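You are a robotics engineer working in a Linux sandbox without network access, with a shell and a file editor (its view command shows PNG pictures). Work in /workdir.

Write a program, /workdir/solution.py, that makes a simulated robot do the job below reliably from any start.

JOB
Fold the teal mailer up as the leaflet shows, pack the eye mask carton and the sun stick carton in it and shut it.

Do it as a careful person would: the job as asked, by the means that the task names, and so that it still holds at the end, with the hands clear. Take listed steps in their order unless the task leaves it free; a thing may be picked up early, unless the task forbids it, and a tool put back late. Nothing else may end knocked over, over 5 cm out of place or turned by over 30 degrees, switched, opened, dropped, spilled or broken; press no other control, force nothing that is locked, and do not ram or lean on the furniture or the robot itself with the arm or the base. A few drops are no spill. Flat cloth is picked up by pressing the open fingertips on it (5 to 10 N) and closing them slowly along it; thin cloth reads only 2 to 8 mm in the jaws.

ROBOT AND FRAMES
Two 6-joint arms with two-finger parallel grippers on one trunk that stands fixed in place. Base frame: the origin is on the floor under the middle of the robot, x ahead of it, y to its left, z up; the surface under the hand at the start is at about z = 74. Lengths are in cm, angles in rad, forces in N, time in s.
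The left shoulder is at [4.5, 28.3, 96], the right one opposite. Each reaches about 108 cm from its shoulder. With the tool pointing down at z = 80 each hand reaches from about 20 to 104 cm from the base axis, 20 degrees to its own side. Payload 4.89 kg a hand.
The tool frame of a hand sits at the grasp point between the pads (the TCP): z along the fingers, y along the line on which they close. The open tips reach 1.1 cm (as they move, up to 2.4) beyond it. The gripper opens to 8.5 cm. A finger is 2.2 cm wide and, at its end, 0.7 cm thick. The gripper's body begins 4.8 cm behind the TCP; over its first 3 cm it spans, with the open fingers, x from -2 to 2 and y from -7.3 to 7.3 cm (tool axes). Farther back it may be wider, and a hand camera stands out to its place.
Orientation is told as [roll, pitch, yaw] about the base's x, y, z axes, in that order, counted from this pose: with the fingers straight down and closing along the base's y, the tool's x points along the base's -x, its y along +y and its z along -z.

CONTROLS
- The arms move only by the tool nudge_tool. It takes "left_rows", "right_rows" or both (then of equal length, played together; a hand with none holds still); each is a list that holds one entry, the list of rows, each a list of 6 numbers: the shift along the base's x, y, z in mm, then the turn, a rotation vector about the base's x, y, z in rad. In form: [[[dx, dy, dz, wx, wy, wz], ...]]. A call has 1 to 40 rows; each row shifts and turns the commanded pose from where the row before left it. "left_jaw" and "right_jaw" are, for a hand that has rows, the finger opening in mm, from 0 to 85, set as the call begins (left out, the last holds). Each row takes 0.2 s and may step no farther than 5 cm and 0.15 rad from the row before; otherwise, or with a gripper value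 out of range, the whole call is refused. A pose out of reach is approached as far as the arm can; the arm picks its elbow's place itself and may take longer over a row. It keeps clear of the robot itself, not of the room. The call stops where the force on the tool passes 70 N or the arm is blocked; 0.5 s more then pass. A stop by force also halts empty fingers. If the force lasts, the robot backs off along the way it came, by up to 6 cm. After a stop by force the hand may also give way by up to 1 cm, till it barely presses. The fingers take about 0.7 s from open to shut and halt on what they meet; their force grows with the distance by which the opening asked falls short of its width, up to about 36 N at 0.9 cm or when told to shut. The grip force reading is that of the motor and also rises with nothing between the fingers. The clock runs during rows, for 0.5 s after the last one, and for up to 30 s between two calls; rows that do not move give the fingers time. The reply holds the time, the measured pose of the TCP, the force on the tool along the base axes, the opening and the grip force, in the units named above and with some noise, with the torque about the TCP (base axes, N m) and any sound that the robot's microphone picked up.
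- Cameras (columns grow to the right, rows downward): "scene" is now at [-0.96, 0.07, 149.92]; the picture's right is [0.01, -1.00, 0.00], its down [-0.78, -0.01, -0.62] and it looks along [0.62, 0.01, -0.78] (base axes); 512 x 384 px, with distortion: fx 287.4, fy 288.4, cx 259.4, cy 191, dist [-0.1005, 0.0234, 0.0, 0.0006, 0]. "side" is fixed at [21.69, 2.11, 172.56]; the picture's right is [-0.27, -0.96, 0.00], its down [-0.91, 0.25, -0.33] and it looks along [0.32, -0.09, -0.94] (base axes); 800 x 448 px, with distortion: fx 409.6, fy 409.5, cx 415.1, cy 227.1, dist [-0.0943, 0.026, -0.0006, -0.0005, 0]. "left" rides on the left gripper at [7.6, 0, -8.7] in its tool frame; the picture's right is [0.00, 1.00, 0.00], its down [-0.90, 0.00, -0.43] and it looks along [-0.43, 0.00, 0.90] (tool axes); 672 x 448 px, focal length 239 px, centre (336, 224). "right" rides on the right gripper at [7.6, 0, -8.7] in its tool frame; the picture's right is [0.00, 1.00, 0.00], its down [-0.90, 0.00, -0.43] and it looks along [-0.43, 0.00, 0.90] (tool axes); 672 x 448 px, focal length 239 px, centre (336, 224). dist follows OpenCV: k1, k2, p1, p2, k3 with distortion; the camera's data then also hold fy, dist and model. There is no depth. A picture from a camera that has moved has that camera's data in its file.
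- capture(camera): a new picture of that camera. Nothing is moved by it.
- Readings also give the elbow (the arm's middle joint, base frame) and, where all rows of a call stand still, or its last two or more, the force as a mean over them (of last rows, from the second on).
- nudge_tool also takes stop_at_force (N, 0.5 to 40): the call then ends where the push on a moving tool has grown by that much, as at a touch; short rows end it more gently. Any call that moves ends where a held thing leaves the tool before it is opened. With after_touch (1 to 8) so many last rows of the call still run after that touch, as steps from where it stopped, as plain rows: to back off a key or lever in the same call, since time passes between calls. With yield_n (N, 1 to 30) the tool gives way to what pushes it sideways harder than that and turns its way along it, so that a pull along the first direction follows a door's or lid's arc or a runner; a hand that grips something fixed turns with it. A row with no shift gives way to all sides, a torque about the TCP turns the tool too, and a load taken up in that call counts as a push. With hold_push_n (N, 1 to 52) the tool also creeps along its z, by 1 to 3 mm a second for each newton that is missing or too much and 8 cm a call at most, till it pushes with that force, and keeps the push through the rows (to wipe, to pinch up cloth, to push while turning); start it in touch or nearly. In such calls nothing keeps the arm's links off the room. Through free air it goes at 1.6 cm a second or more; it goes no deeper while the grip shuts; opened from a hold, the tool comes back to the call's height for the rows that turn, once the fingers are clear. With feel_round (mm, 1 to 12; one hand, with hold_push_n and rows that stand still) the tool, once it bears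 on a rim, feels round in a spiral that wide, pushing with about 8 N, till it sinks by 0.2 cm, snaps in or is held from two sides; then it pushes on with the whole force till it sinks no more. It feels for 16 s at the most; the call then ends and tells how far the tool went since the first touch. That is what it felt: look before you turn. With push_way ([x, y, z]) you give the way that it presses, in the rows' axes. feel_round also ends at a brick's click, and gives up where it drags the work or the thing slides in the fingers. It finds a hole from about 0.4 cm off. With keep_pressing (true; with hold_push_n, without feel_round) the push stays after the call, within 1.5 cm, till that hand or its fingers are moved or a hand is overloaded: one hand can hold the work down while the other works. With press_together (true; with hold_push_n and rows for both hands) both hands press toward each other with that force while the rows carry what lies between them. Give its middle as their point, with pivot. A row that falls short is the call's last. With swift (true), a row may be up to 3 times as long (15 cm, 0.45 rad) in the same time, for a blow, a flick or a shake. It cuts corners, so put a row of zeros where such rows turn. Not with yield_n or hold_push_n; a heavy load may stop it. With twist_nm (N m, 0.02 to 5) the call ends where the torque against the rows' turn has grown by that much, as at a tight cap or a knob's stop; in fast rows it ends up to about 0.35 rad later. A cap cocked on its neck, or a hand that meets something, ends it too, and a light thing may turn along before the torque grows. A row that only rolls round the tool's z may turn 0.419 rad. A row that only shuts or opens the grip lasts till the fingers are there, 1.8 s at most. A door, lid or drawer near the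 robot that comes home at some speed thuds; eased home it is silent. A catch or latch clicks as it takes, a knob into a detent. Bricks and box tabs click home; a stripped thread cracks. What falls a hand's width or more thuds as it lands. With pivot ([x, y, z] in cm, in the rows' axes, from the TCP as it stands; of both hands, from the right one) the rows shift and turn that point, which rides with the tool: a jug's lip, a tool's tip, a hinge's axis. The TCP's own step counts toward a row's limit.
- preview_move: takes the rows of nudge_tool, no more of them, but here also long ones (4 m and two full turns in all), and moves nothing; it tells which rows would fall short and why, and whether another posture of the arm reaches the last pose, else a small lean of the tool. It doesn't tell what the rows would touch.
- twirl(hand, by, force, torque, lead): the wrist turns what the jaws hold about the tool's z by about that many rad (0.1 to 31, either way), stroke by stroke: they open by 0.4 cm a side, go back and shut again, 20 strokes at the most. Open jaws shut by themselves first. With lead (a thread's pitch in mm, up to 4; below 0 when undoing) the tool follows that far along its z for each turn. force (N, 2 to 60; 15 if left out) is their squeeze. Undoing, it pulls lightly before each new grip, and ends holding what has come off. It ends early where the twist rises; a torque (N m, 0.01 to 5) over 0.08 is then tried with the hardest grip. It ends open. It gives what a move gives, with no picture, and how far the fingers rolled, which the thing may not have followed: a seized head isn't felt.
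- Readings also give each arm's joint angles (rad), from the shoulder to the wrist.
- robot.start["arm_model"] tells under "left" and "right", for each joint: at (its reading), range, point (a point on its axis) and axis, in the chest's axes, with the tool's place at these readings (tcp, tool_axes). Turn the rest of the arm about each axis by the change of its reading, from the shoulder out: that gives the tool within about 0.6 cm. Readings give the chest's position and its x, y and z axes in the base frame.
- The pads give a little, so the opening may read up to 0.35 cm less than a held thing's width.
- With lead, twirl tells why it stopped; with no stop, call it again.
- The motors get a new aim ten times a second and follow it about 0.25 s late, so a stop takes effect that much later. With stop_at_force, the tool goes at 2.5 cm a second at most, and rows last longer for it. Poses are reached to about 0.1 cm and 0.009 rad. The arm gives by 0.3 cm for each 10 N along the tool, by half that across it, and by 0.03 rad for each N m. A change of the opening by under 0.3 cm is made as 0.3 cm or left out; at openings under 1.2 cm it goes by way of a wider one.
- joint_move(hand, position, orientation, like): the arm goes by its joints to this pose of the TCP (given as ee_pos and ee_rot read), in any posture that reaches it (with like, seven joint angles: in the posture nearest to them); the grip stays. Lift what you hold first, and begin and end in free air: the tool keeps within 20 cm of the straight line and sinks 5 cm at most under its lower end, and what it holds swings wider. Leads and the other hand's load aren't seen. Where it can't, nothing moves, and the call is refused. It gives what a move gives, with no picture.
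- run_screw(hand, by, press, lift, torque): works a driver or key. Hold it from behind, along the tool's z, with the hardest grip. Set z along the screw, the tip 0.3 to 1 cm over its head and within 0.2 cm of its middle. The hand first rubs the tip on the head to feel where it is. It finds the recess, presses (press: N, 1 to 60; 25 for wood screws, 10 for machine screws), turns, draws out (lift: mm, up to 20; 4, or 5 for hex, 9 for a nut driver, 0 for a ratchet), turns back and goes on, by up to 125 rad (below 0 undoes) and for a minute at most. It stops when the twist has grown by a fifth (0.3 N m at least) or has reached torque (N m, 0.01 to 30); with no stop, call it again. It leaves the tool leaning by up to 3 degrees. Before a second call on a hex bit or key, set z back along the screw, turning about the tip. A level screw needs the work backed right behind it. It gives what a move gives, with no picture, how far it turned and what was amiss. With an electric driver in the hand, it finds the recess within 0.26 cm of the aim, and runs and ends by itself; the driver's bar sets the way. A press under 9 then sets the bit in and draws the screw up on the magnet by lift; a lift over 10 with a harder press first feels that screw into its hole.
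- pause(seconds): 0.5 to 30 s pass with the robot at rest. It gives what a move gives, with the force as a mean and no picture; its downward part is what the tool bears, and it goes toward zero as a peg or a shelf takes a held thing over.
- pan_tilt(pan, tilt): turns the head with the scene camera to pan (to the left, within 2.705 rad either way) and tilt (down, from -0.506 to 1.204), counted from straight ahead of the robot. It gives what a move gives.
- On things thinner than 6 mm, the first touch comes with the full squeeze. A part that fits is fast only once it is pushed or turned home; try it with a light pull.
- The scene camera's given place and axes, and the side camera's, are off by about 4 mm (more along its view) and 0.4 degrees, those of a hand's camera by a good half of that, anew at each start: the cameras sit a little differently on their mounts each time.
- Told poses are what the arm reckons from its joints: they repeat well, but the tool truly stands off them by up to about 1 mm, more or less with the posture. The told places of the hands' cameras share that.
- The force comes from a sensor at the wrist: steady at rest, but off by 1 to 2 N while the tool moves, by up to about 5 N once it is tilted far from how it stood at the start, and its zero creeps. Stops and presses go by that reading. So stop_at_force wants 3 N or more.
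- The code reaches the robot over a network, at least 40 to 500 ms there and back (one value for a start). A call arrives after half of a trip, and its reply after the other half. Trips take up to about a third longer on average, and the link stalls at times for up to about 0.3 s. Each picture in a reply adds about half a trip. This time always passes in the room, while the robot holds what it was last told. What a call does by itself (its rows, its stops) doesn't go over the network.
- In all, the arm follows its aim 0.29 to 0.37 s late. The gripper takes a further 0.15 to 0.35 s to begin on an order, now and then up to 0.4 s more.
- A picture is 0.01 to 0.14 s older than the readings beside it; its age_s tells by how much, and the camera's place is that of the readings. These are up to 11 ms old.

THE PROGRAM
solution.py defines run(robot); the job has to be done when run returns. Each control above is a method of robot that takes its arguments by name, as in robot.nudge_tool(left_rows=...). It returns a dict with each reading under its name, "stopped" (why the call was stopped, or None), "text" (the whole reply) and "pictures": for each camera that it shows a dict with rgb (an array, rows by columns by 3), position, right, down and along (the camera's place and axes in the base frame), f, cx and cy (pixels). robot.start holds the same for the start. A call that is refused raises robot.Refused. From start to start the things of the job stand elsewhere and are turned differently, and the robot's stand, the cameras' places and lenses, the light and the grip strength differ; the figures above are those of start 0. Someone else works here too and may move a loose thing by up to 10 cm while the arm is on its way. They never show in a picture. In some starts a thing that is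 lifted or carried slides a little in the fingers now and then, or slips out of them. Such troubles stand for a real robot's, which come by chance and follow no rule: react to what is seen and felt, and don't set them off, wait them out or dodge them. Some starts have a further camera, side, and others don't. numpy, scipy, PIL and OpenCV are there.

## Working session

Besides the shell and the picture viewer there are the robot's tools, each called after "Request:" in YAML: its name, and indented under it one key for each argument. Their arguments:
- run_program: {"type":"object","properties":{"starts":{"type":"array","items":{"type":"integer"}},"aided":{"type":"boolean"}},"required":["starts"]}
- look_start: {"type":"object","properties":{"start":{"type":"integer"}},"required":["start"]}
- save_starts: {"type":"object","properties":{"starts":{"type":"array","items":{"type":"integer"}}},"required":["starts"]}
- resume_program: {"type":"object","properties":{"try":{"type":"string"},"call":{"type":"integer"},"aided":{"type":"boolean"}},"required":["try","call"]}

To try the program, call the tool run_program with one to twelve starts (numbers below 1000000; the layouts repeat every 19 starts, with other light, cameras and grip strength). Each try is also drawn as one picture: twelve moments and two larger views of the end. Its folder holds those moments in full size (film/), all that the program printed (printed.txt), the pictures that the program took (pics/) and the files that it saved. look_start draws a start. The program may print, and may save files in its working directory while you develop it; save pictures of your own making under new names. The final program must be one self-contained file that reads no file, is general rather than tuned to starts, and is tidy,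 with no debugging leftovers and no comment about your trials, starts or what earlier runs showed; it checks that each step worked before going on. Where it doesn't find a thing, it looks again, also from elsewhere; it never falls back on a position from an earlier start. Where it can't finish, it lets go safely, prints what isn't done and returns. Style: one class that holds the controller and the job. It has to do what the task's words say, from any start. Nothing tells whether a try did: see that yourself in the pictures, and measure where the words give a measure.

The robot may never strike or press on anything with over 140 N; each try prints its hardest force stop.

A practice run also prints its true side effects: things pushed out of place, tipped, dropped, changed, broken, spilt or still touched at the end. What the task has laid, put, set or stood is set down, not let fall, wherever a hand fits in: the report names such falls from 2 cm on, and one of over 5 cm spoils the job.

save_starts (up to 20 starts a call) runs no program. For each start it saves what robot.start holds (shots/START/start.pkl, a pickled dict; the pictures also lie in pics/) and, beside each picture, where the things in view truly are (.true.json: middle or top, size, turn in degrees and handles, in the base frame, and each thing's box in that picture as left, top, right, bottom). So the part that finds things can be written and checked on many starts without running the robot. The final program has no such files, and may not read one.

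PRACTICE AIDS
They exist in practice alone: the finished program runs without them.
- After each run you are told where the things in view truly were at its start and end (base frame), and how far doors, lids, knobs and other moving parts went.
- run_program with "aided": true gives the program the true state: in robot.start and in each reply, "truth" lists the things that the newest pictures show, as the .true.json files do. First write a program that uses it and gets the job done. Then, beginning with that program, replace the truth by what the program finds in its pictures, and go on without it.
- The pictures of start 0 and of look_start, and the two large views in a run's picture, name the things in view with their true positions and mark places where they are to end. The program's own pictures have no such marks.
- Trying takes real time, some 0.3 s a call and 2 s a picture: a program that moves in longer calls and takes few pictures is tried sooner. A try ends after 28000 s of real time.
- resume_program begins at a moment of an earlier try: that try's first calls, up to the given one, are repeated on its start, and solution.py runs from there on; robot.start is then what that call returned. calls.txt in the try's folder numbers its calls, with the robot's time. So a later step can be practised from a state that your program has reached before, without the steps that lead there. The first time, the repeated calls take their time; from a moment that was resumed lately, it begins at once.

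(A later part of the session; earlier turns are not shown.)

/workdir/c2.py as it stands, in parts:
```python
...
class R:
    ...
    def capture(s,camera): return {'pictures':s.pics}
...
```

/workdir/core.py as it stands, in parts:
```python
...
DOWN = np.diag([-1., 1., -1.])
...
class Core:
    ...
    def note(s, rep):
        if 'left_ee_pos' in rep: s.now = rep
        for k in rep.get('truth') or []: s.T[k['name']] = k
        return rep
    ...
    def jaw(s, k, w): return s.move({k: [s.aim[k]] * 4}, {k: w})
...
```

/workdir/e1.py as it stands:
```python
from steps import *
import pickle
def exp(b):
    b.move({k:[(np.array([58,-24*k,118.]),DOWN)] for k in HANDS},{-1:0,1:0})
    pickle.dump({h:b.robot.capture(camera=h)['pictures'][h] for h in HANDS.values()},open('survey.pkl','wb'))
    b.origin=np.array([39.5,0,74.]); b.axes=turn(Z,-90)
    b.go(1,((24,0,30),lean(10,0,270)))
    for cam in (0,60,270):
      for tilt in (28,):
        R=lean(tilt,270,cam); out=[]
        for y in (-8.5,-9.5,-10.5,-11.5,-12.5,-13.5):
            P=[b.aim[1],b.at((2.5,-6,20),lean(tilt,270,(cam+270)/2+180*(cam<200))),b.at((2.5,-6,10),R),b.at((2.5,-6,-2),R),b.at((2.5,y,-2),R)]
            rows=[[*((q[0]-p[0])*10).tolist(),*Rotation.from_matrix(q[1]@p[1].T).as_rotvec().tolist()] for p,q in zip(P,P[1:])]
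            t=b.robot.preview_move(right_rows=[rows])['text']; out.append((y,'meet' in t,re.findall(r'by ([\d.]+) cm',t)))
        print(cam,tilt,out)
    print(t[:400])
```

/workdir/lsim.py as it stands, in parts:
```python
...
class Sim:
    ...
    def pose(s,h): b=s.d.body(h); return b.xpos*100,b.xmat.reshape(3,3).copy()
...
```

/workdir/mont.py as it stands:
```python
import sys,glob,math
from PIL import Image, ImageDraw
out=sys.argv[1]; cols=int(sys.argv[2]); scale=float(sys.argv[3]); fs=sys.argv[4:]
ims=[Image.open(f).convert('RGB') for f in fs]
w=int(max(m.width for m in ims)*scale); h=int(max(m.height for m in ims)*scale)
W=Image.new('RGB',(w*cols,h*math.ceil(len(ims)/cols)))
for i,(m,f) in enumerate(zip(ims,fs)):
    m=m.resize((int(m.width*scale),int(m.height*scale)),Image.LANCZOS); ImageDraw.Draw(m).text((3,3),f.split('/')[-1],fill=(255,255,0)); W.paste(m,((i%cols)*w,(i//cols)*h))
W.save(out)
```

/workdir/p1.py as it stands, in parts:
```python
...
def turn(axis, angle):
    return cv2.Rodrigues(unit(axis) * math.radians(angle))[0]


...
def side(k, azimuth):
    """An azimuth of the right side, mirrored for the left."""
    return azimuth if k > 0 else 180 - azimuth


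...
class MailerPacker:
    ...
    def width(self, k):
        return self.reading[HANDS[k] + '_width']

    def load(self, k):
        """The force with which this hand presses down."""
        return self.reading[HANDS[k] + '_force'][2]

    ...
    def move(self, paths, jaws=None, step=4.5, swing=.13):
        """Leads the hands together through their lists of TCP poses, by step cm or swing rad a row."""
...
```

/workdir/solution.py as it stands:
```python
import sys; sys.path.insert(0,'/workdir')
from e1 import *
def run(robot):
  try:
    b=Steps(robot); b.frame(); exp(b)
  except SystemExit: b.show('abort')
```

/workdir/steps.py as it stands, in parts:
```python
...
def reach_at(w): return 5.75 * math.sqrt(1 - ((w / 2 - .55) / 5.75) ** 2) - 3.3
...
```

View /workdir/v/m.png

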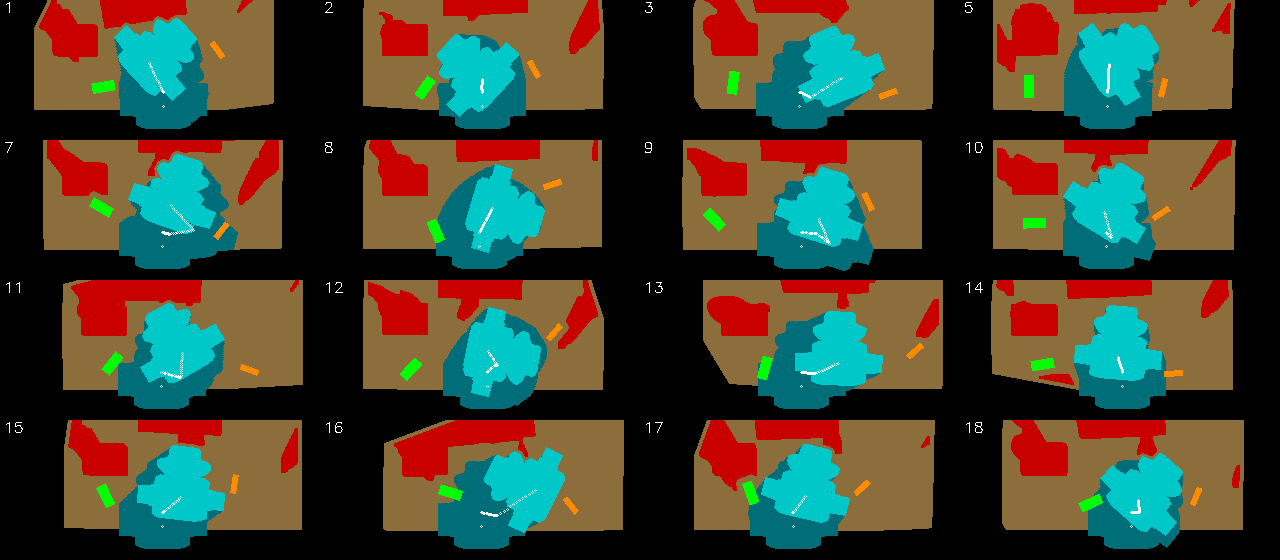

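```bash
cd /workdir; grep -l "on the floor" runs/*/printed.txt; for r in runs/0{17,18,19,20,21}_*; do echo $r; grep -o "sun stick carton middle [^;]*" $r/printed.txt | head -2; grep -n "park" $r/solution.py; done; ls runs/020_start14/pics | head -8; python - <<'E'
import json,glob
for f in sorted(glob.glob('/workdir/runs/020_start14/pics/*side.true.json'))[:40]:
    d=json.load(open(f)); t=[x['centre'] for x in d['things'] if x['name'].startswith('sun')]; print(f[-20:-10],round(d['time_s']),t,end='; ')
E
```

```text
runs/017_start14
5:    s.park(1,'sun stick carton',3,(55,-45))
runs/018_start14
runs/019_start14
runs/020_start14
5:    s.park(1,'sun stick carton',3,(55,-45))
runs/021_start14
000_left.json
000_left.png
000_right.json
000_right.png
000_scene.json
000_scene.png
000_side.json
000_side.png
```

```bash
cd /workdir; head -14 runs/020_start14/solution.py | cut -c1-220; head -12 runs/020_start14/calls.txt | tr '\n' ';'; ls runs/020_start14/pics/*side.png | wc -l; python mont.py v/m.png 4 0.42 $(ls runs/020_start14/pics/*side.png | awk 'NR==1||NR==2||NR==4||NR==6||NR==9||NR==12||NR==16||NR==24')
```

```text
import sys; sys.path.insert(0,'/workdir')
from steps import *
def run(robot):
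    s=Steps(robot); s.frame(); m=s.T['teal mailer']
    s.park(1,'sun stick carton',3,(55,-45))
    o=np.array(m['centre'][:2]); s.stroke({1:(13.5,5.05),-1:(-13.5,5.05)},[(o,m['yaw']),(o+[-2,0],-90),((44.5,0),-90)])
    s.frame(); s.show('caged')
    s.back_wall(); s.frame(); s.front_wall(); s.frame(); s.back_over(); s.frame()
    s.hold(1); s.ears(-1); s.unhold(1); s.frame(); s.hold(-1); s.ears(1); s.frame()
    s.roll(1)
1 0.2 s capture;2 4.2 s nudge_tool;3 5.5 s nudge_tool;4 8.2 s nudge_tool;5 11.9 s nudge_tool;6 13.2 s nudge_tool;7 15.9 s nudge_tool;8 17.7 s nudge_tool;9 20.8 s nudge_tool;10 22.5 s nudge_tool;11 22.7 s capture;12 24.6 s nudge_tool;38
```

View /workdir/v/m.png

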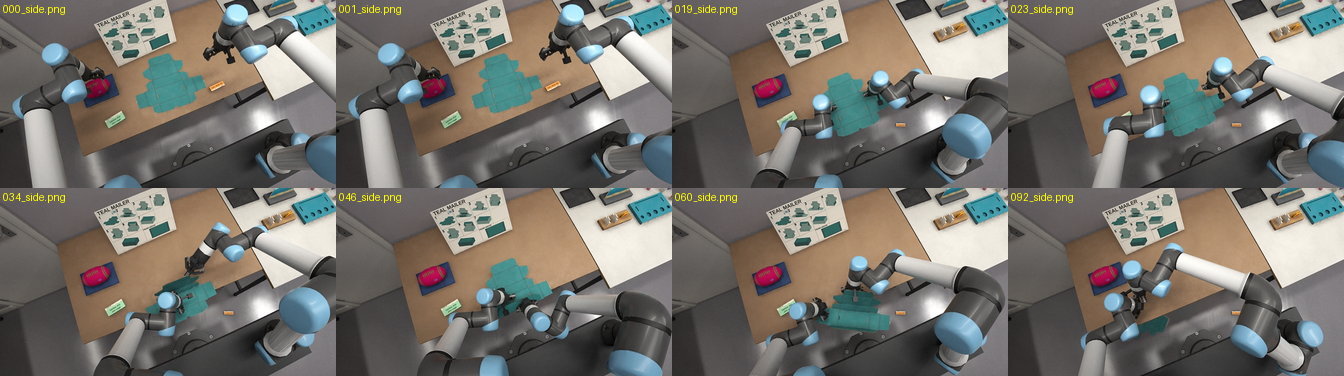

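```bash
cd /workdir
head -5 runs/020_start14/printed.txt | cut -c1-200; head -5 runs/017_start14/printed.txt | cut -c1-200
cat > e1.py <<'E'
from steps import *
def exp(s):
    k=1;name='sun stick carton';w=3;to=(55,-45)
    def see(tag):
        r=s.robot.capture(camera='right'); s.note(r); s.note(s.robot.capture(camera='side')); t=s.T[name]; print(tag,t['centre'],t['yaw'],t.get('tilt'),s.pose(1)[0],s.width(1),s.now['right_grip_force'],s.now['right_force'])
    t = s.T[name]; p = np.array([*t['centre'][:2], 74 + reach_at(w) + .4]); a = (t['yaw'] + 90) % 180 - 90
    R = turn(Z, a) @ DOWN; q = np.array([*to, p[2]])
    s.move({k: [(p + 9 * Z, R), (p + 3 * Z, R)]}, {k: 8.5}); see('over'); s.move({k: [(p, R)]}, step=1.5); s.jaw(k, w - .5); see('grip')
    s.move({k: [(p + .8 * Z, R), (q + .8 * Z, DOWN)]}, step=3); see('carried'); s.move({k: [(q, DOWN)]}, step=.4); s.jaw(k, 8); see('open'); s.move({k: [(q + 14 * Z, DOWN)]}); see('up')
E
```

```text
## down t22 [59.4, 0.8, 74.1] -94.0 0  | F [ 0. -1.  3.] [ 0. -0.  3.]
## moved t28 [44.6, 0.1, 74.2] -90.0 0  | F [-0.  1.  4.] [0. 2. 3.]
## caged t31 [44.6, 0.1, 74.2] -90.0 0  | F [-0.  0.  0.] [-0. -0. -0.]
## seesaw t40 [44.4, 0.1, 74.7] -90.0 20  | F [-0. -4. 17.] [2. 0. 0.]
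## hold t46 [44.5, 0.1, 74.2] -90.0 1 B=15 lid=11 tuck=2 | F [-2.  4. 26.] [ 2.  1. -1.]
## down t22 [59.4, 0.8, 74.1] -94.0 0  | F [-1.  0.  1.] [-0.  0.  1.]
## moved t27 [49.9, -1.8, 74.2] -94.0 0  | F [-0.  2.  6.] [0. 2. 3.]
## caged t30 [49.6, -1.6, 74.2] -93.0 0  | F [-1. -1.  1.] [ 0. -1. -0.]
[ 5.99 21.78  4.53]
## seesaw t39 [49.2, -1.6, 76.3] -93.0 18 F=-2 | F [2. 1. 3.] [ 2. -0.  1.]
```

Request:
run_program:
  starts: [14]
  aided: true

```text
start 14: the program ran to its end; ended at 21 s after 18 calls; force stops 0; side effects: none; picture: runs/027_start14/film.png
truly, at the start (base frame, cm): teal mailer middle [59.4, 0.8, 74.1], turned -94.0 degrees; eye mask carton middle [55.9, 38.1, 74.9], turned 100.0 degrees; teal mailer inside top [59.8, 0.7, 74.3], turned -94.0 degrees; sun stick carton middle [51.2, -26.7, 74.9], turned -87.0 degrees; pink rugby ball middle [77.5, 42.0, 79.6], turned 93.0 degrees; teal mailer right inner wall middle [57.9, -18.0, 74.1], turned to -0.0 degrees (shut 90.0, open 0.0); teal mailer right wall top middle [58.2, -14.8, 74.1], turned to -0.0 degrees (shut 90.0, open 0.0); teal mailer right outer wall middle [58.4, -11.5, 74.1], turned to -0.0 degrees (shut 90.0, open 0.0); teal mailer right back ear middle [66.2, -10.9, 74.1], turned to 0.0 degrees (shut 90.0, open 0.0); teal mailer left inner wall middle [60.8, 19.5, 74.1], turned to -0.0 degrees (shut 90.0, open 0.0); teal mailer right front ear middle [50.8, -9.7, 74.1], turned to -0.0 degrees (shut 90.0, open 0.0); teal mailer right lid wing middle [74.1, -10.7, 74.1], turned to 0.0 degrees (shut 90.0, open 0.0); teal mailer left wall top middle [60.5, 16.3, 74.1], turned to -0.0 degrees (shut 90.0, open 0.0); teal mailer left back ear middle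 [67.9, 11.3, 74.1], turned to 0.0 degrees (shut 90.0, open 0.0); teal mailer left outer wall middle [60.3, 13.0, 74.1], turned to -0.0 degrees (shut 90.0, open 0.0); teal mailer left lid wing middle [75.6, 9.9, 74.1], turned to 0.0 degrees (shut 90.0, open 0.0)
truly, at the end (base frame, cm): teal mailer middle [59.4, 0.8, 74.1], turned -94.0 degrees; eye mask carton middle [55.9, 38.1, 74.9], turned 100.0 degrees; teal mailer inside top [59.8, 0.7, 74.3], turned -94.0 degrees; sun stick carton middle [55.1, -45.0, 74.9], turned 0.0 degrees; pink rugby ball middle [77.5, 42.0, 79.6], turned 93.0 degrees; teal mailer right inner wall middle [57.9, -18.0, 74.1], turned to -0.0 degrees (shut 90.0, open 0.0); teal mailer left inner wall middle [60.8, 19.5, 74.1], turned to -0.0 degrees (shut 90.0, open 0.0); teal mailer right wall top middle [58.2, -14.8, 74.1], turned to -0.0 degrees (shut 90.0, open 0.0); teal mailer left wall top middle [60.5, 16.3, 74.1], turned to -0.0 degrees (shut 90.0, open 0.0); shelf support middle [70.0, -76.5, 78.3], turned -90.0 degrees; teal mailer left back ear middle [67.9, 11.3, 74.1], turned to 0.0 degrees (shut 90.0, open 0.0); teal mailer right outer wall middle [58.4, -11.5, 74.1], turned to -0.0 degrees (shut 90.0, open 0.0); teal mailer left outer wall middle [60.3, 13.0, 74.1], turned to -0.0 degrees (shut 90.0, open 0.0); teal mailer left lid wing middle [75.6, 9.9, 74.1], turned to 0.0 degrees (shut 90.0, open 0.0); teal mailer right front ear middle [50.8, -9.7, 74.1], turned to -0.0 degrees (shut 90.0, open 0.0); teal mailer right back ear middle [66.2, -10.9, 74.1], turned to 0.0 degrees (shut 90.0, open 0.0)
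truly, parts that move: teal mailer right inner wall turns from 90 (shut) to 0 (open) degrees: -0 at the start, -0 to -0 on the way, -0 at the end; teal mailer right wall top turns from 90 (shut) to 0 (open) degrees: -0 at the start, -0 to -0 on the way, -0 at the end; teal mailer right outer wall turns from 90 (shut) to 0 (open) degrees: -0 at the start, -0 to -0 on the way, -0 at the end; teal mailer right back ear turns from 90 (shut) to 0 (open) degrees: 0 at the start, 0 to 0 on the way, 0 at the end; teal mailer left inner wall turns from 90 (shut) to 0 (open) degrees: -0 at the start, -0 to -0 on the way, -0 at the end; teal mailer right front ear turns from 90 (shut) to 0 (open) degrees: -0 at the start, -0 to -0 on the way, -0 at the end; teal mailer right lid wing turns from 90 (shut) to 0 (open) degrees: 0 at the start, 0 to 0 on the way, 0 at the end; teal mailer left wall top turns from 90 (shut) to 0 (open) degrees: -0 at the start, -0 to -0 on the way, -0 at the end
over [51.2, -26.7, 74.9] -87.0 0 [ 51.21 -26.69  79.84] 8.51 0.1 [-0.5, -0.1, 0.6]
grip [51.2, -26.8, 74.9] -87.0 0 [ 51.21 -26.76  76.84] 2.96 17.4 [-0.1, -0.6, 0.3]
carried [55.1, -45.0, 75.7] 0.0 0 [ 54.99 -45.05  77.61] 2.96 18.1 [-0.1, 0.1, -0.5]
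open [55.1, -45.0, 74.9] 0.0 0 [ 54.97 -45.03  76.87] 8.04 0.1 [-0.4, 0.0, 0.0]
up [55.1, -45.0, 74.9] 0.0 0 [ 54.96 -45.01  90.8 ] 8.04 0.0 [-0.1, 0.4, -0.5]
```

```bash
cd /workdir; ls runs/017_start14/film runs/020_start14/film | tr '\n' ' '; python mont.py v/m.png 4 0.7 $(ls runs/017_start14/film/*.png | head -6) $(ls runs/020_start14/film/*.png | head -2)
```

```text
runs/017_start14/film: 00_0s.png 01_11s.png 02_22s.png 03_35s.png 04_48s.png 05_59s.png 06_66s.png 07_79s.png 08_95s.png 09_162s.png 10_204s.png 11_228s.png  runs/020_start14/film: 00_0s.png 01_12s.png 02_28s.png 03_43s.png 04_55s.png 05_74s.png 06_84s.png 07_106s.png 08_120s.png 09_137s.png 10_161s.png 11_175s.png 
```

View /workdir/v/m.png

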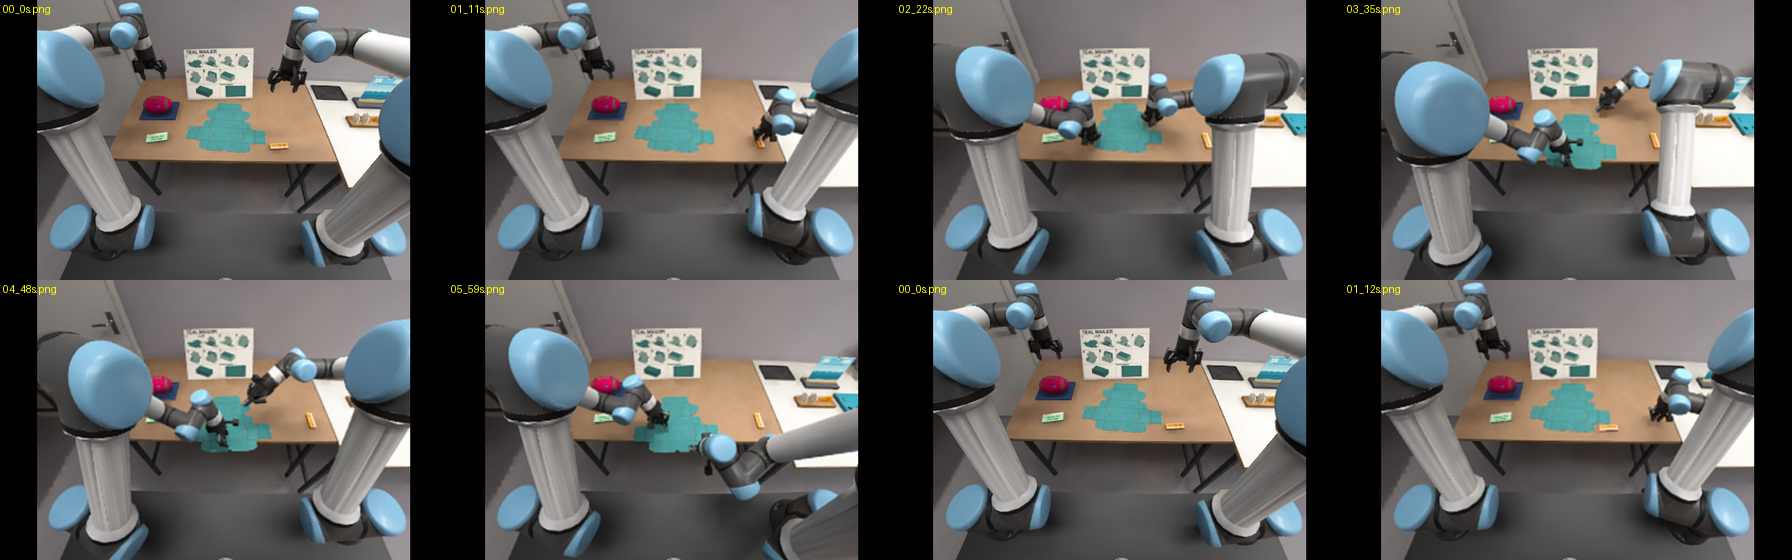

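```bash
cd /workdir && ls && wc -l p1.py p2.py p3.py p4.py && cat p1.py
```

```text
__pycache__
c1.py
c2.py
c3.py
c4.py
core.py
e1.py
f.sh
kin.py
lib0.py
lib1.py
lsim.py
mailer.py
mk.sh
mont.py
p1.py
p2.py
p3.py
p4.py
pics
runs
shots
solution.py
start0
steps.py
t1.py
t2.py
t3.py
t4.py
t5.py
t6.py
t7.py
tab.py
tab2.py
v
vis.py
  261 p1.py
  166 p2.py
  220 p3.py
  334 p4.py
  981 total
"""Folds the flat teal mailer as the leaflet shows, packs both cartons in it and shuts it.

Lengths are in cm and angles in degrees. Most places are told in the mailer's own frame: the origin
is on the table under the middle of its floor, X points to its right and Y towards its lid. Hands
and sides are numbered -1 (left) and 1 (right).
"""
import contextlib
import math
import re

import cv2
import numpy as np
from scipy.linalg import block_diag
from scipy.ndimage import map_coordinates
from scipy.optimize import least_squares
from scipy.spatial.transform import Rotation

X, Y, Z = np.eye(3)
HANDS = {-1: 'left', 1: 'right'}
DOWN = np.diag([-1., 1., -1.])      # the tool's axes at zero roll, pitch and yaw
TIP = 2.4                           # how far the shut fingertips reach beyond the TCP
CELL = .5                           # the table map's grid ...
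GRID = np.stack(np.meshgrid(np.arange(10, 135, CELL), np.arange(-95, 95, CELL), indexing='ij'), -1)

# Panel: its parent, a point on its crease, the crease's axis and its outline in the flat blank.
# A panel of the right side has a mirror image on the left; one in the middle is told by its half.
MIDDLE_PANELS = {
    'floor': (None, (0, 0), X, [(9.3, -4.9), (9.3, 4.9)]),
    'front': ('floor', (0, -4.9), -X, [(9, -10.82), (9, -4.9)]),
    'back': ('floor', (0, 4.9), X, [(9, 4.9), (9, 10.82)]),
    'lid': ('back', (0, 10.82), X, [(8.2, 10.82), (8.2, 20.27)]),
    'tuck': ('lid', (0, 20.27), X, [(7.8, 20.27), (7.8, 23.5), (7.2, 24.9), (5.8, 25.52)])}
SIDE_PANELS = {
    'front ear': ('front', (8.98, 0), -Y, [(9, -5.3), (13.5, -5.3), (13.5, -9), (11, -10.6), (9, -10.6)]),
    'back ear': ('back', (8.98, 0), -Y, [(9, 5.3), (13.5, 5.3), (13.5, 9), (11, 10.6), (9, 10.6)]),
    'outer wall': ('floor', (9.32, 0), -Y, [(9.32, -5.05), (15.23, -5.05), (15.23, 5.05), (9.32, 5.05)]),
    'wall top': ('outer wall', (15.23, 0), -Y, [(15.23, -4.65), (15.9, -4.65), (15.9, 4.65), (15.23, 4.65)]),
    'inner wall': ('wall top', (15.9, 0), -Y, [(15.9, -4.6), (21.62, -4.35), (21.62, 4.35), (15.9, 4.6)]),
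    'wing': ('lid', (8.2, 0), -Y, [(8.2, 11.15), (10, 11.65), (12, 13.5), (13.2, 15.2), (13.2, 17.5),
                                   (11.5, 18.8), (8.2, 19.7)])}
CORNER = np.array([13.5, 5.05, 0])      # the inner corner between a side wall and an ear
INSET = 1.5                             # the floor's middle lies this far from the table's edge for folding
RUN_UP = 7                              # the length of the last push to that place
# Carton: its colour, length and width. Both are 1.8 high; they are packed in this order.
CARTONS = {'eye mask carton': ('green', 11.5, 5.2), 'sun stick carton': ('orange', 9.5, 3.)}


def sin(angle):
    return math.sin(math.radians(angle))


def cos(angle):
    return math.cos(math.radians(angle))


def wrap(angle, period=360):
    return (angle + period / 2) % period - period / 2


def unit(vector):
    return np.asarray(vector, float) / np.linalg.norm(vector)


def turn(axis, angle):
    return cv2.Rodrigues(unit(axis) * math.radians(angle))[0]


def blend(a, b, share):
    return Rotation.from_rotvec(Rotation.from_matrix(b @ a.T).as_rotvec() * share).as_matrix() @ a


def lean(tilt, toward, camera):
    """A tool whose wrist leans by tilt toward one azimuth (0 is +X, 90 is +Y), its camera at another."""
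    return turn([-sin(toward), cos(toward), 0], tilt) @ turn(Z, camera + 180) @ DOWN


def side(k, azimuth):
    """An azimuth of the right side, mirrored for the left."""
    return azimuth if k > 0 else 180 - azimuth


def bulge(tool, normal):
    """How far the shut fingertips stand out from their middle along a normal."""
    return 1.1 * abs(tool[:, 0] @ normal) + .7 * abs(tool[:, 1] @ normal)


def touching(point, tool, normal=Z, gap=0.):
    """The pose in which the shut fingertips touch a face at a point."""
    return np.array(point, float) + normal * (bulge(tool, normal) + gap), tool


def opened(point, tool, width):
    """The pose that has a point midway between the fingertips of open jaws, which reach less far."""
    return np.array(point, float) + tool[:, 2] * (5.72 - math.sqrt(5.75 ** 2 - (width / 2 - .55) ** 2)), tool


def levering(edge, normal, tool, depth, gap=0.):
    """The pose in which the shut fingers bear on a flap's face, reaching by depth past its edge."""
    fingers = tool[:, 2]
    across = fingers @ normal
    if across > 0:
        return touching(edge + fingers * depth, tool, unit(normal - fingers * across), .15 + gap)
    return touching(edge + unit(fingers - normal * across) * depth, tool, normal, .15 + gap)


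def panels(folds):
    """The mailer's panels as polygons in its frame, folded by the angles given under their names."""
    flat = {name: (parent, point, axis, half + [(-x, y) for x, y in half[::-1]])
            for name, (parent, point, axis, half) in MIDDLE_PANELS.items()}
    for k, hand in HANDS.items():
        for name, (parent, point, axis, outline) in SIDE_PANELS.items():
            flat[f'{hand} {name}'] = (parent if parent in MIDDLE_PANELS else f'{hand} {parent}',
                                      (k * point[0], 0), k * axis, [(k * x, y) for x, y in outline])
    frames, polygons = {None: (np.eye(3), .15 * Z)}, []
    for name, (parent, point, axis, outline) in flat.items():
        axes, origin = frames[parent]
        folded = axes @ turn(axis, folds.get(name, 0))
        origin = origin + (axes - folded)[:, :2] @ point
        frames[name] = folded, origin
        polygons.append(origin + np.array(outline) @ folded[:, :2].T)
    return polygons


def along_outline(polygon, spacing):
    """Points along a polygon's edges, as weights of its corners."""
    corners = np.eye(len(polygon))
    return np.vstack([np.linspace(corners[i - 1], corners[i], endpoint=False,
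                                  num=math.ceil(np.linalg.norm(polygon[i] - polygon[i - 1]) / spacing))
                      for i in range(len(polygon))])


def placed(points, poses):
    """Points of the mailer's frame in the base frame, for poses (x, y, table height, yaw)."""
    poses = np.asarray(poses, float)[..., None, :]
    c, s = np.cos(np.radians(poses[..., 3])), np.sin(np.radians(poses[..., 3]))
    x, y, z = np.asarray(points, float).T
    return poses[..., :3] + np.stack([c * x - s * y, s * x + c * y, z + 0 * c], -1)


def distance_to(mask):
    return cv2.distanceTransform((~mask).astype(np.uint8), cv2.DIST_L2, cv2.DIST_MASK_PRECISE)


def sample(image, pixels, outside=0):
    """An image's values at (column, row) places."""
    column, row = np.moveaxis(np.rint(pixels).astype(int), -1, 0)
    inside = (column >= 0) & (column < image.shape[1]) & (row >= 0) & (row < image.shape[0])
    return np.where(inside, image[row * inside, column * inside], outside)


def on_map(layer, points):
    """A layer of the table map at places in the base frame."""
    return sample(layer, (np.asarray(points)[..., 1::-1] - GRID[0, 0, ::-1]) / CELL)


class MailerPacker:
    def __init__(self, robot):
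        self.robot = robot
        self.reading = robot.start
        self.aim = {k: self.measured(k) for k in HANDS}
        self.pose = np.array([0, 0, 74., -90])      # the mailer: x, y, table height, yaw
        self.folds = {}                             # its creases' angles
        self.wood = {k: np.array([.22, -.26]) for k in HANDS}
        self.camera_error = {k: np.zeros(3) for k in HANDS}
        self.edge = self.table = self.clutter = None
        self.cartons = {}                           # where each was last seen: x, y, yaw
        self.carrying = None
        self.clicks = 0

    # ---- Moving ----

    def measured(self, k):
        hand = HANDS[k]
        return (np.array(self.reading[hand + '_ee_pos'], float),
                Rotation.from_euler('xyz', self.reading[hand + '_ee_rot']).as_matrix() @ DOWN)

    def to_base(self, tip, tool):
        """The TCP's pose for a pose of the shut fingertips in the mailer's frame."""
        axes = turn(Z, self.pose[3])
        return self.pose[:3] + axes @ (np.array(tip, float) - tool[:, 2] * TIP), axes @ tool

    def to_mailer(self, tcp, tool):
        axes = turn(Z, self.pose[3])
        return axes.T @ (tcp + tool[:, 2] * TIP - self.pose[:3]), axes.T @ tool

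    def width(self, k):
        return self.reading[HANDS[k] + '_width']

    def load(self, k):
        """The force with which this hand presses down."""
        return self.reading[HANDS[k] + '_force'][2]

    @staticmethod
    def coordinates(k, tcp, tool):
        """A pose as its place, its lean and its roll, the roll within the range of this wrist."""
        tilt = np.cross(-Z, tool[:, 2]) / np.sinc(math.acos(np.clip(-tool[2, 2], -1, 1)) / math.pi)
        camera = cv2.Rodrigues(-tilt)[0] @ tool[:, 0]
        roll = 20 * k + wrap(math.degrees(math.atan2(-camera[1], -camera[0])) - 20 * k)
        return np.r_[tcp, tilt, math.radians(roll)]

    def move(self, paths, jaws=None, step=4.5, swing=.13):
        """Leads the hands together through their lists of TCP poses, by step cm or swing rad a row."""
        jaws = jaws or {}
        poses = {k: [self.aim[k]] for k in paths}
        for i in range(max(map(len, paths.values()))):
            legs = {k: (self.coordinates(k, *poses[k][-1]), self.coordinates(k, *path[min(i, len(path) - 1)]))
                    for k, path in paths.items()}
            count = max(max(np.linalg.norm((b - a)[:3]) / step, 1.05 * np.linalg.norm((b - a)[3:]) / swing)
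                        for a, b in legs.values())
            for k, (a, b) in legs.items():
                poses[k] += [(q[:3], cv2.Rodrigues(q[3:6])[0] @ turn(Z, math.degrees(q[6])) @ DOWN)
                             for q in np.linspace(a, b, max(1, math.ceil(count)) + 1)[1:]]
        for first in range(0, max(map(len, poses.values())) - 1, 40):
            order = {HANDS[k] + '_jaw': 10 * width for k, width in jaws.items()}
            for k, path in poses.items():
                order[HANDS[k] + '_rows'] = [[
                    np.r_[10 * (b[0] - a[0]), Rotation.from_matrix(b[1] @ a[1].T).as_rotvec()].tolist()
                    for a, b in zip(path[first:], path[first + 1:first + 41])]]
            self.reading = self.robot.nudge_tool(**order)
            text, stop = self.reading['text'], self.reading['stopped']
            self.clicks += 'click' in text
            if stop:
                before, self.aim = self.aim, {k: self.measured(k) for k in HANDS}
                if 'held thing' not in stop or self.carrying:
                    raise RuntimeError(stop)
                # A flap that slides off open fingers is reported as lost, too: go on from that row.
                row = first + int(re.search(r'row (\d+)', stop)[1])
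                return self.move({k: poses[k][row:] if k in poses else [before[k]] for k in HANDS}, jaws, step, swing)
            for k, path in poses.items():
                short = re.search(HANDS[k] + ' hand.*out of reach', text)
                self.aim[k] = self.measured(k) if short else path[:first + 41][-1]

    def go(self, k, *path, jaw=None, **pace):
        """Leads one hand through fingertip poses in the mailer's frame."""
        self.move({k: [self.to_base(*pose) for pose in path]}, None if jaw is None else {k: jaw}, **pace)

    def go_both(self, left, right, jaws=None, **pace):
        self.move({k: [self.to_base(*pose) for pose in path] for k, path in ((-1, left), (1, right))}, jaws, **pace)

    def here(self, k):
        return self.to_mailer(*self.aim[k])

    def shift(self, k, *steps, **pace):
        tip, tool = self.here(k)
        self.go(k, *[(tip + offset, tool) for offset in np.cumsum(steps, axis=0)], **pace)

    def jaw(self, k, width):
        self.move({k: [self.aim[k]] * 4}, {k: width})

    def wait(self, seconds):
        self.reading = self.robot.pause(seconds=seconds)

    def withdraw(self, places):
        """Lifts the hands straight up, then takes them to these places (x, y, height above the table)."""
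        paths = {}
        for k, (x, y, height) in places.items():
            tcp, tool = self.aim[k]
            paths[k] = [(np.r_[tcp[:2], max(tcp[2], self.pose[2] + 16)], tool),
                        (np.array([x, y, self.pose[2] + height]), DOWN)]
        self.move(paths, {k: 0 for k in places})
```

```bash
cd /workdir && cat p2.py
```

```text
    # ---- Seeing ----

    def view(self, k):
        """A picture of this hand's camera, its pixels sorted by their hue beside the table's."""
        picture = self.robot.capture(camera=HANDS[k])['pictures'][HANDS[k]]
        rgb = cv2.GaussianBlur(picture['rgb'].astype(np.float32), (0, 0), .7) + 4
        hue, light = np.log(rgb[..., ::2] / rgb[..., 1:2]), rgb[..., 1]
        warm = (hue[..., 0] > .08) & (hue[..., 1] < -.12) & (light > 55)
        if warm.mean() > .03:
            self.wood[k] = np.median(hue[warm], axis=0)
        red, blue = np.moveaxis(hue - self.wood[k], -1, 0)
        teal = (red < -.58) & (blue > .1) & (blue < .45) & (light > 26)
        hidden = ~teal & (light < 58)       # the grippers are black
        lit = ~teal & ~hidden
        return dict(eye=picture['position'] + self.camera_error[k], focus=picture['f'],
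                    axes=np.array([picture['right'], picture['down'], picture['along']]),
                    centre=np.array([picture['cx'], picture['cy']]), teal=teal, hidden=hidden,
                    wood=lit & (np.hypot(red, blue) < .11),
                    green=lit & (red < -.27) & (red > -.56) & (red + blue < -.12),
                    orange=lit & (red > -.2) & (blue < -.14),
                    white=lit & (light > 185) & (red < -.13) & (blue > .06))

    def views(self):
        return [self.view(k) for k in HANDS]

    @staticmethod
    def project(view, points):
        seen = (points - view['eye']) @ view['axes'].T
        return view['centre'] + view['focus'] * seen[..., :2] / np.maximum(seen[..., 2:], 1)

    @staticmethod
    def unproject(view, pixels, z):
        rays = np.c_[(pixels - view['centre']) / view['focus'], np.ones(len(pixels))] @ view['axes']
        return view['eye'] + rays * (z - view['eye'][2]) / np.minimum(rays[:, 2:], -.05)

    def map_table(self, views):
        """Maps the table's top and the things on it, and finds its front edge."""
        ground = np.dstack([GRID, np.full(GRID.shape[:2], self.pose[2])])
        pixels = [self.project(view, ground) for view in views]
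        wood, teal = (np.any([sample(view[kind], at) for view, at in zip(views, pixels)], axis=0)
                      for kind in ('wood', 'teal'))
        wood = cv2.morphologyEx(wood.astype(np.uint8), cv2.MORPH_OPEN, np.ones((5, 5)))
        count, labels, stats, _ = cv2.connectedComponentsWithStats(wood | teal)
        if count < 2 or stats[1:, 4].max() * CELL ** 2 < 2000:
            return False
        wood *= labels == 1 + stats[1:, 4].argmax()
        self.table = cv2.fillConvexPoly(0 * wood, cv2.convexHull(cv2.findNonZero(wood)), 1) > 0
        self.clutter = self.table & (wood == 0)
        self.edge = np.array([np.median(GRID[wood.argmax(axis=0)[wood.any(axis=0)], 0, 0]), 0])
        return self.find_edge(views, 8)

    def find_edge(self, views, within):
        """Fits the table's front edge as (x at y = 0, slope). The pictures' tops face the robot."""
        points = []
        for view in views:
            rows, columns = view['wood'].argmax(axis=0), np.arange(view['wood'].shape[1])
            clear = (rows > 3) & (distance_to(view['teal'])[rows, columns] > 6)
            points.append(self.unproject(view, np.c_[columns, rows - 1][clear], self.pose[2]))
        x, y, _ = np.vstack(points).T
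        near = abs(x - self.edge[0] - self.edge[1] * y) < within
        if near.sum() < 200:
            return False
        self.edge = least_squares(lambda line: (line[0] + line[1] * y - x)[near], self.edge,
                                  loss='cauchy', f_scale=.3).x
        return True

    def find_carton(self, name, views):
        """A carton's place on the table as x, y and the yaw of its length, from the view nearest to it."""
        colour, length, width = CARTONS[name]
        found = []
        for view in views:
            coloured = cv2.morphologyEx(view[colour].astype(np.uint8), cv2.MORPH_OPEN, np.ones((3, 3))) > 0
            body = (coloured | view['white'] & (distance_to(coloured) < 9)).astype(np.uint8)
            body = cv2.morphologyEx(body, cv2.MORPH_CLOSE, np.ones((5, 5)))
            for contour in cv2.findContours(body, cv2.RETR_EXTERNAL, cv2.CHAIN_APPROX_SIMPLE)[0]:
                outline = self.unproject(view, contour[:, 0], self.pose[2] + .9)[:, :2]
                middle, (long, short), yaw = cv2.minAreaRect(outline.astype(np.float32))
                if long < short:
                    long, short, yaw = short, long, yaw + 90
                slant = np.linalg.norm(middle - view['eye'][:2]) / (view['eye'][2] - self.pose[2])
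                if -1 < long - length < 1.2 + 2 * slant and -1.3 < short - width < 1.2 + 2 * slant \
                        and on_map(self.table, middle):
                    found.append((slant, *middle, yaw))
        if found:
            self.cartons[name] = np.array(min(found)[1:])
        return bool(found)

    def search_mailer(self, views, folds, span, spin):
        """The rough pose, within span cm and spin degrees of the last, that covers most teal."""
        offsets, yaws = np.arange(-span, span + 1, 2.5), np.arange(-spin, spin + 1, 10)
        poses = self.pose + np.stack(np.meshgrid(offsets, offsets, [0], yaws), -1).reshape(-1, 4)
        poses = poses[on_map(self.table, poses) > 0]
        points = np.vstack([np.vstack([p.mean(axis=0), .3 * p.mean(axis=0) + .7 * along_outline(p, 6) @ p])
                            for p in panels(folds)])
        score = sum(sample(2 * view['teal'] + view['hidden'] - 1, self.project(view, placed(points, poses))).sum(1)
                    for view in views)
        return poses[score.argmax()]

    def fit_mailer(self, views, pose, folds, loose=()):
        """Fits the mailer's outline to the teal. Gives the pose, the folds and the share that misfits."""
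        def unpack(values):
            return np.r_[values[:2], pose[2], values[2]], {**folds, **dict(zip(loose, values[3:]))}

        def outline(values):
            where, angles = unpack(values)
            polygons = panels(angles)
            return [placed(p, where) for p in polygons], placed(weights @ np.vstack(polygons), where)

        def misfit(values):
            points = outline(values)[1]
            gaps = [map_coordinates(gap, self.project(view, points[use]).T[::-1], order=1, mode='nearest')
                    for view, gap, use in zip(views, distances, used)]
            return np.concatenate([*gaps, (values - first)[3:] / 30])

        weights = block_diag(*[along_outline(p, .7) for p in panels({})])
        distances = [distance_to(view['teal']) - distance_to(~view['teal'] & ~view['hidden']) for view in views]
        first = values = np.array([*pose[[0, 1, 3]], *(folds.get(name, 0) for name in loose)], float)
        for scale in (12, 6, 3, 1.5, 1):
            polygons, points = outline(values)
            used = []
            for view in views:
                shape = np.zeros(view['teal'].shape, np.uint8)
                for polygon in polygons:
                    cv2.fillPoly(shape, [np.rint(self.project(view, polygon)).astype(np.int32)], 1)
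                shape = cv2.morphologyEx(shape, cv2.MORPH_CLOSE, np.ones((7, 7)))
                rim = (distance_to(shape == 0) < 2.1) & (distance_to(view['hidden']) > 2)
                used.append(sample(rim, self.project(view, points)) > 0)
            if sum(map(np.sum, used)) < 40:
                return pose, folds, 1.
            values = least_squares(misfit, values, loss='cauchy', f_scale=scale, diff_step=1e-4, max_nfev=12).x
        return *unpack(values), np.mean(abs(misfit(values)) > 3)

    def locate(self, views, folds, span=12, spin=30):
        """Updates the mailer's pose and folds if it is seen to be folded about like this."""
        loose = [name for name in folds if not name.endswith(('wall', 'top'))]
        fit = self.fit_mailer(views, self.pose, folds, loose)
        if fit[2] > .12:
            found = self.fit_mailer(views, self.search_mailer(views, folds, span, spin), folds, loose)
            fit = min(fit, found, key=lambda result: result[2])
        if fit[2] < .25:
            self.pose, self.folds = fit[:2]
        return fit[2] < .25

    def look_over_table(self):
        """Yields the views of both hands from one place after another, high over the table."""
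        for x, y in ((58, 24), (70, 14), (48, 42)):
            self.withdraw({k: (x, -k * y, 44) for k in HANDS})
            yield self.views()

    def look_at_mailer(self):
        self.withdraw({k: (*placed([(17 * k, 3.6, 0)], self.pose)[0, :2], 30) for k in HANDS})
        return self.views()

    def survey(self):
        """Finds the table, the flat blank and the cartons; all else on the table is clutter."""
        for views in self.look_over_table():
            if not self.map_table(views):
                continue
            self.pose[:2] = GRID[self.table].mean(axis=0)
            if self.locate(views, {}, 55, 180) and all([self.find_carton(name, views) for name in CARTONS]):
                own = self.sweep([self.pose]) | np.any([self.carton_gap(name, GRID) < 1.5 for name in CARTONS], axis=0)
                clutter = self.clutter & (distance_to(own) * CELL > 1.5) & (distance_to(~self.table) * CELL > 2)
                self.clutter = cv2.morphologyEx(clutter.astype(np.uint8), cv2.MORPH_OPEN, np.ones((3, 3))) > 0
                return
        raise RuntimeError('the table, the flat mailer and both cartons could not be found')
```

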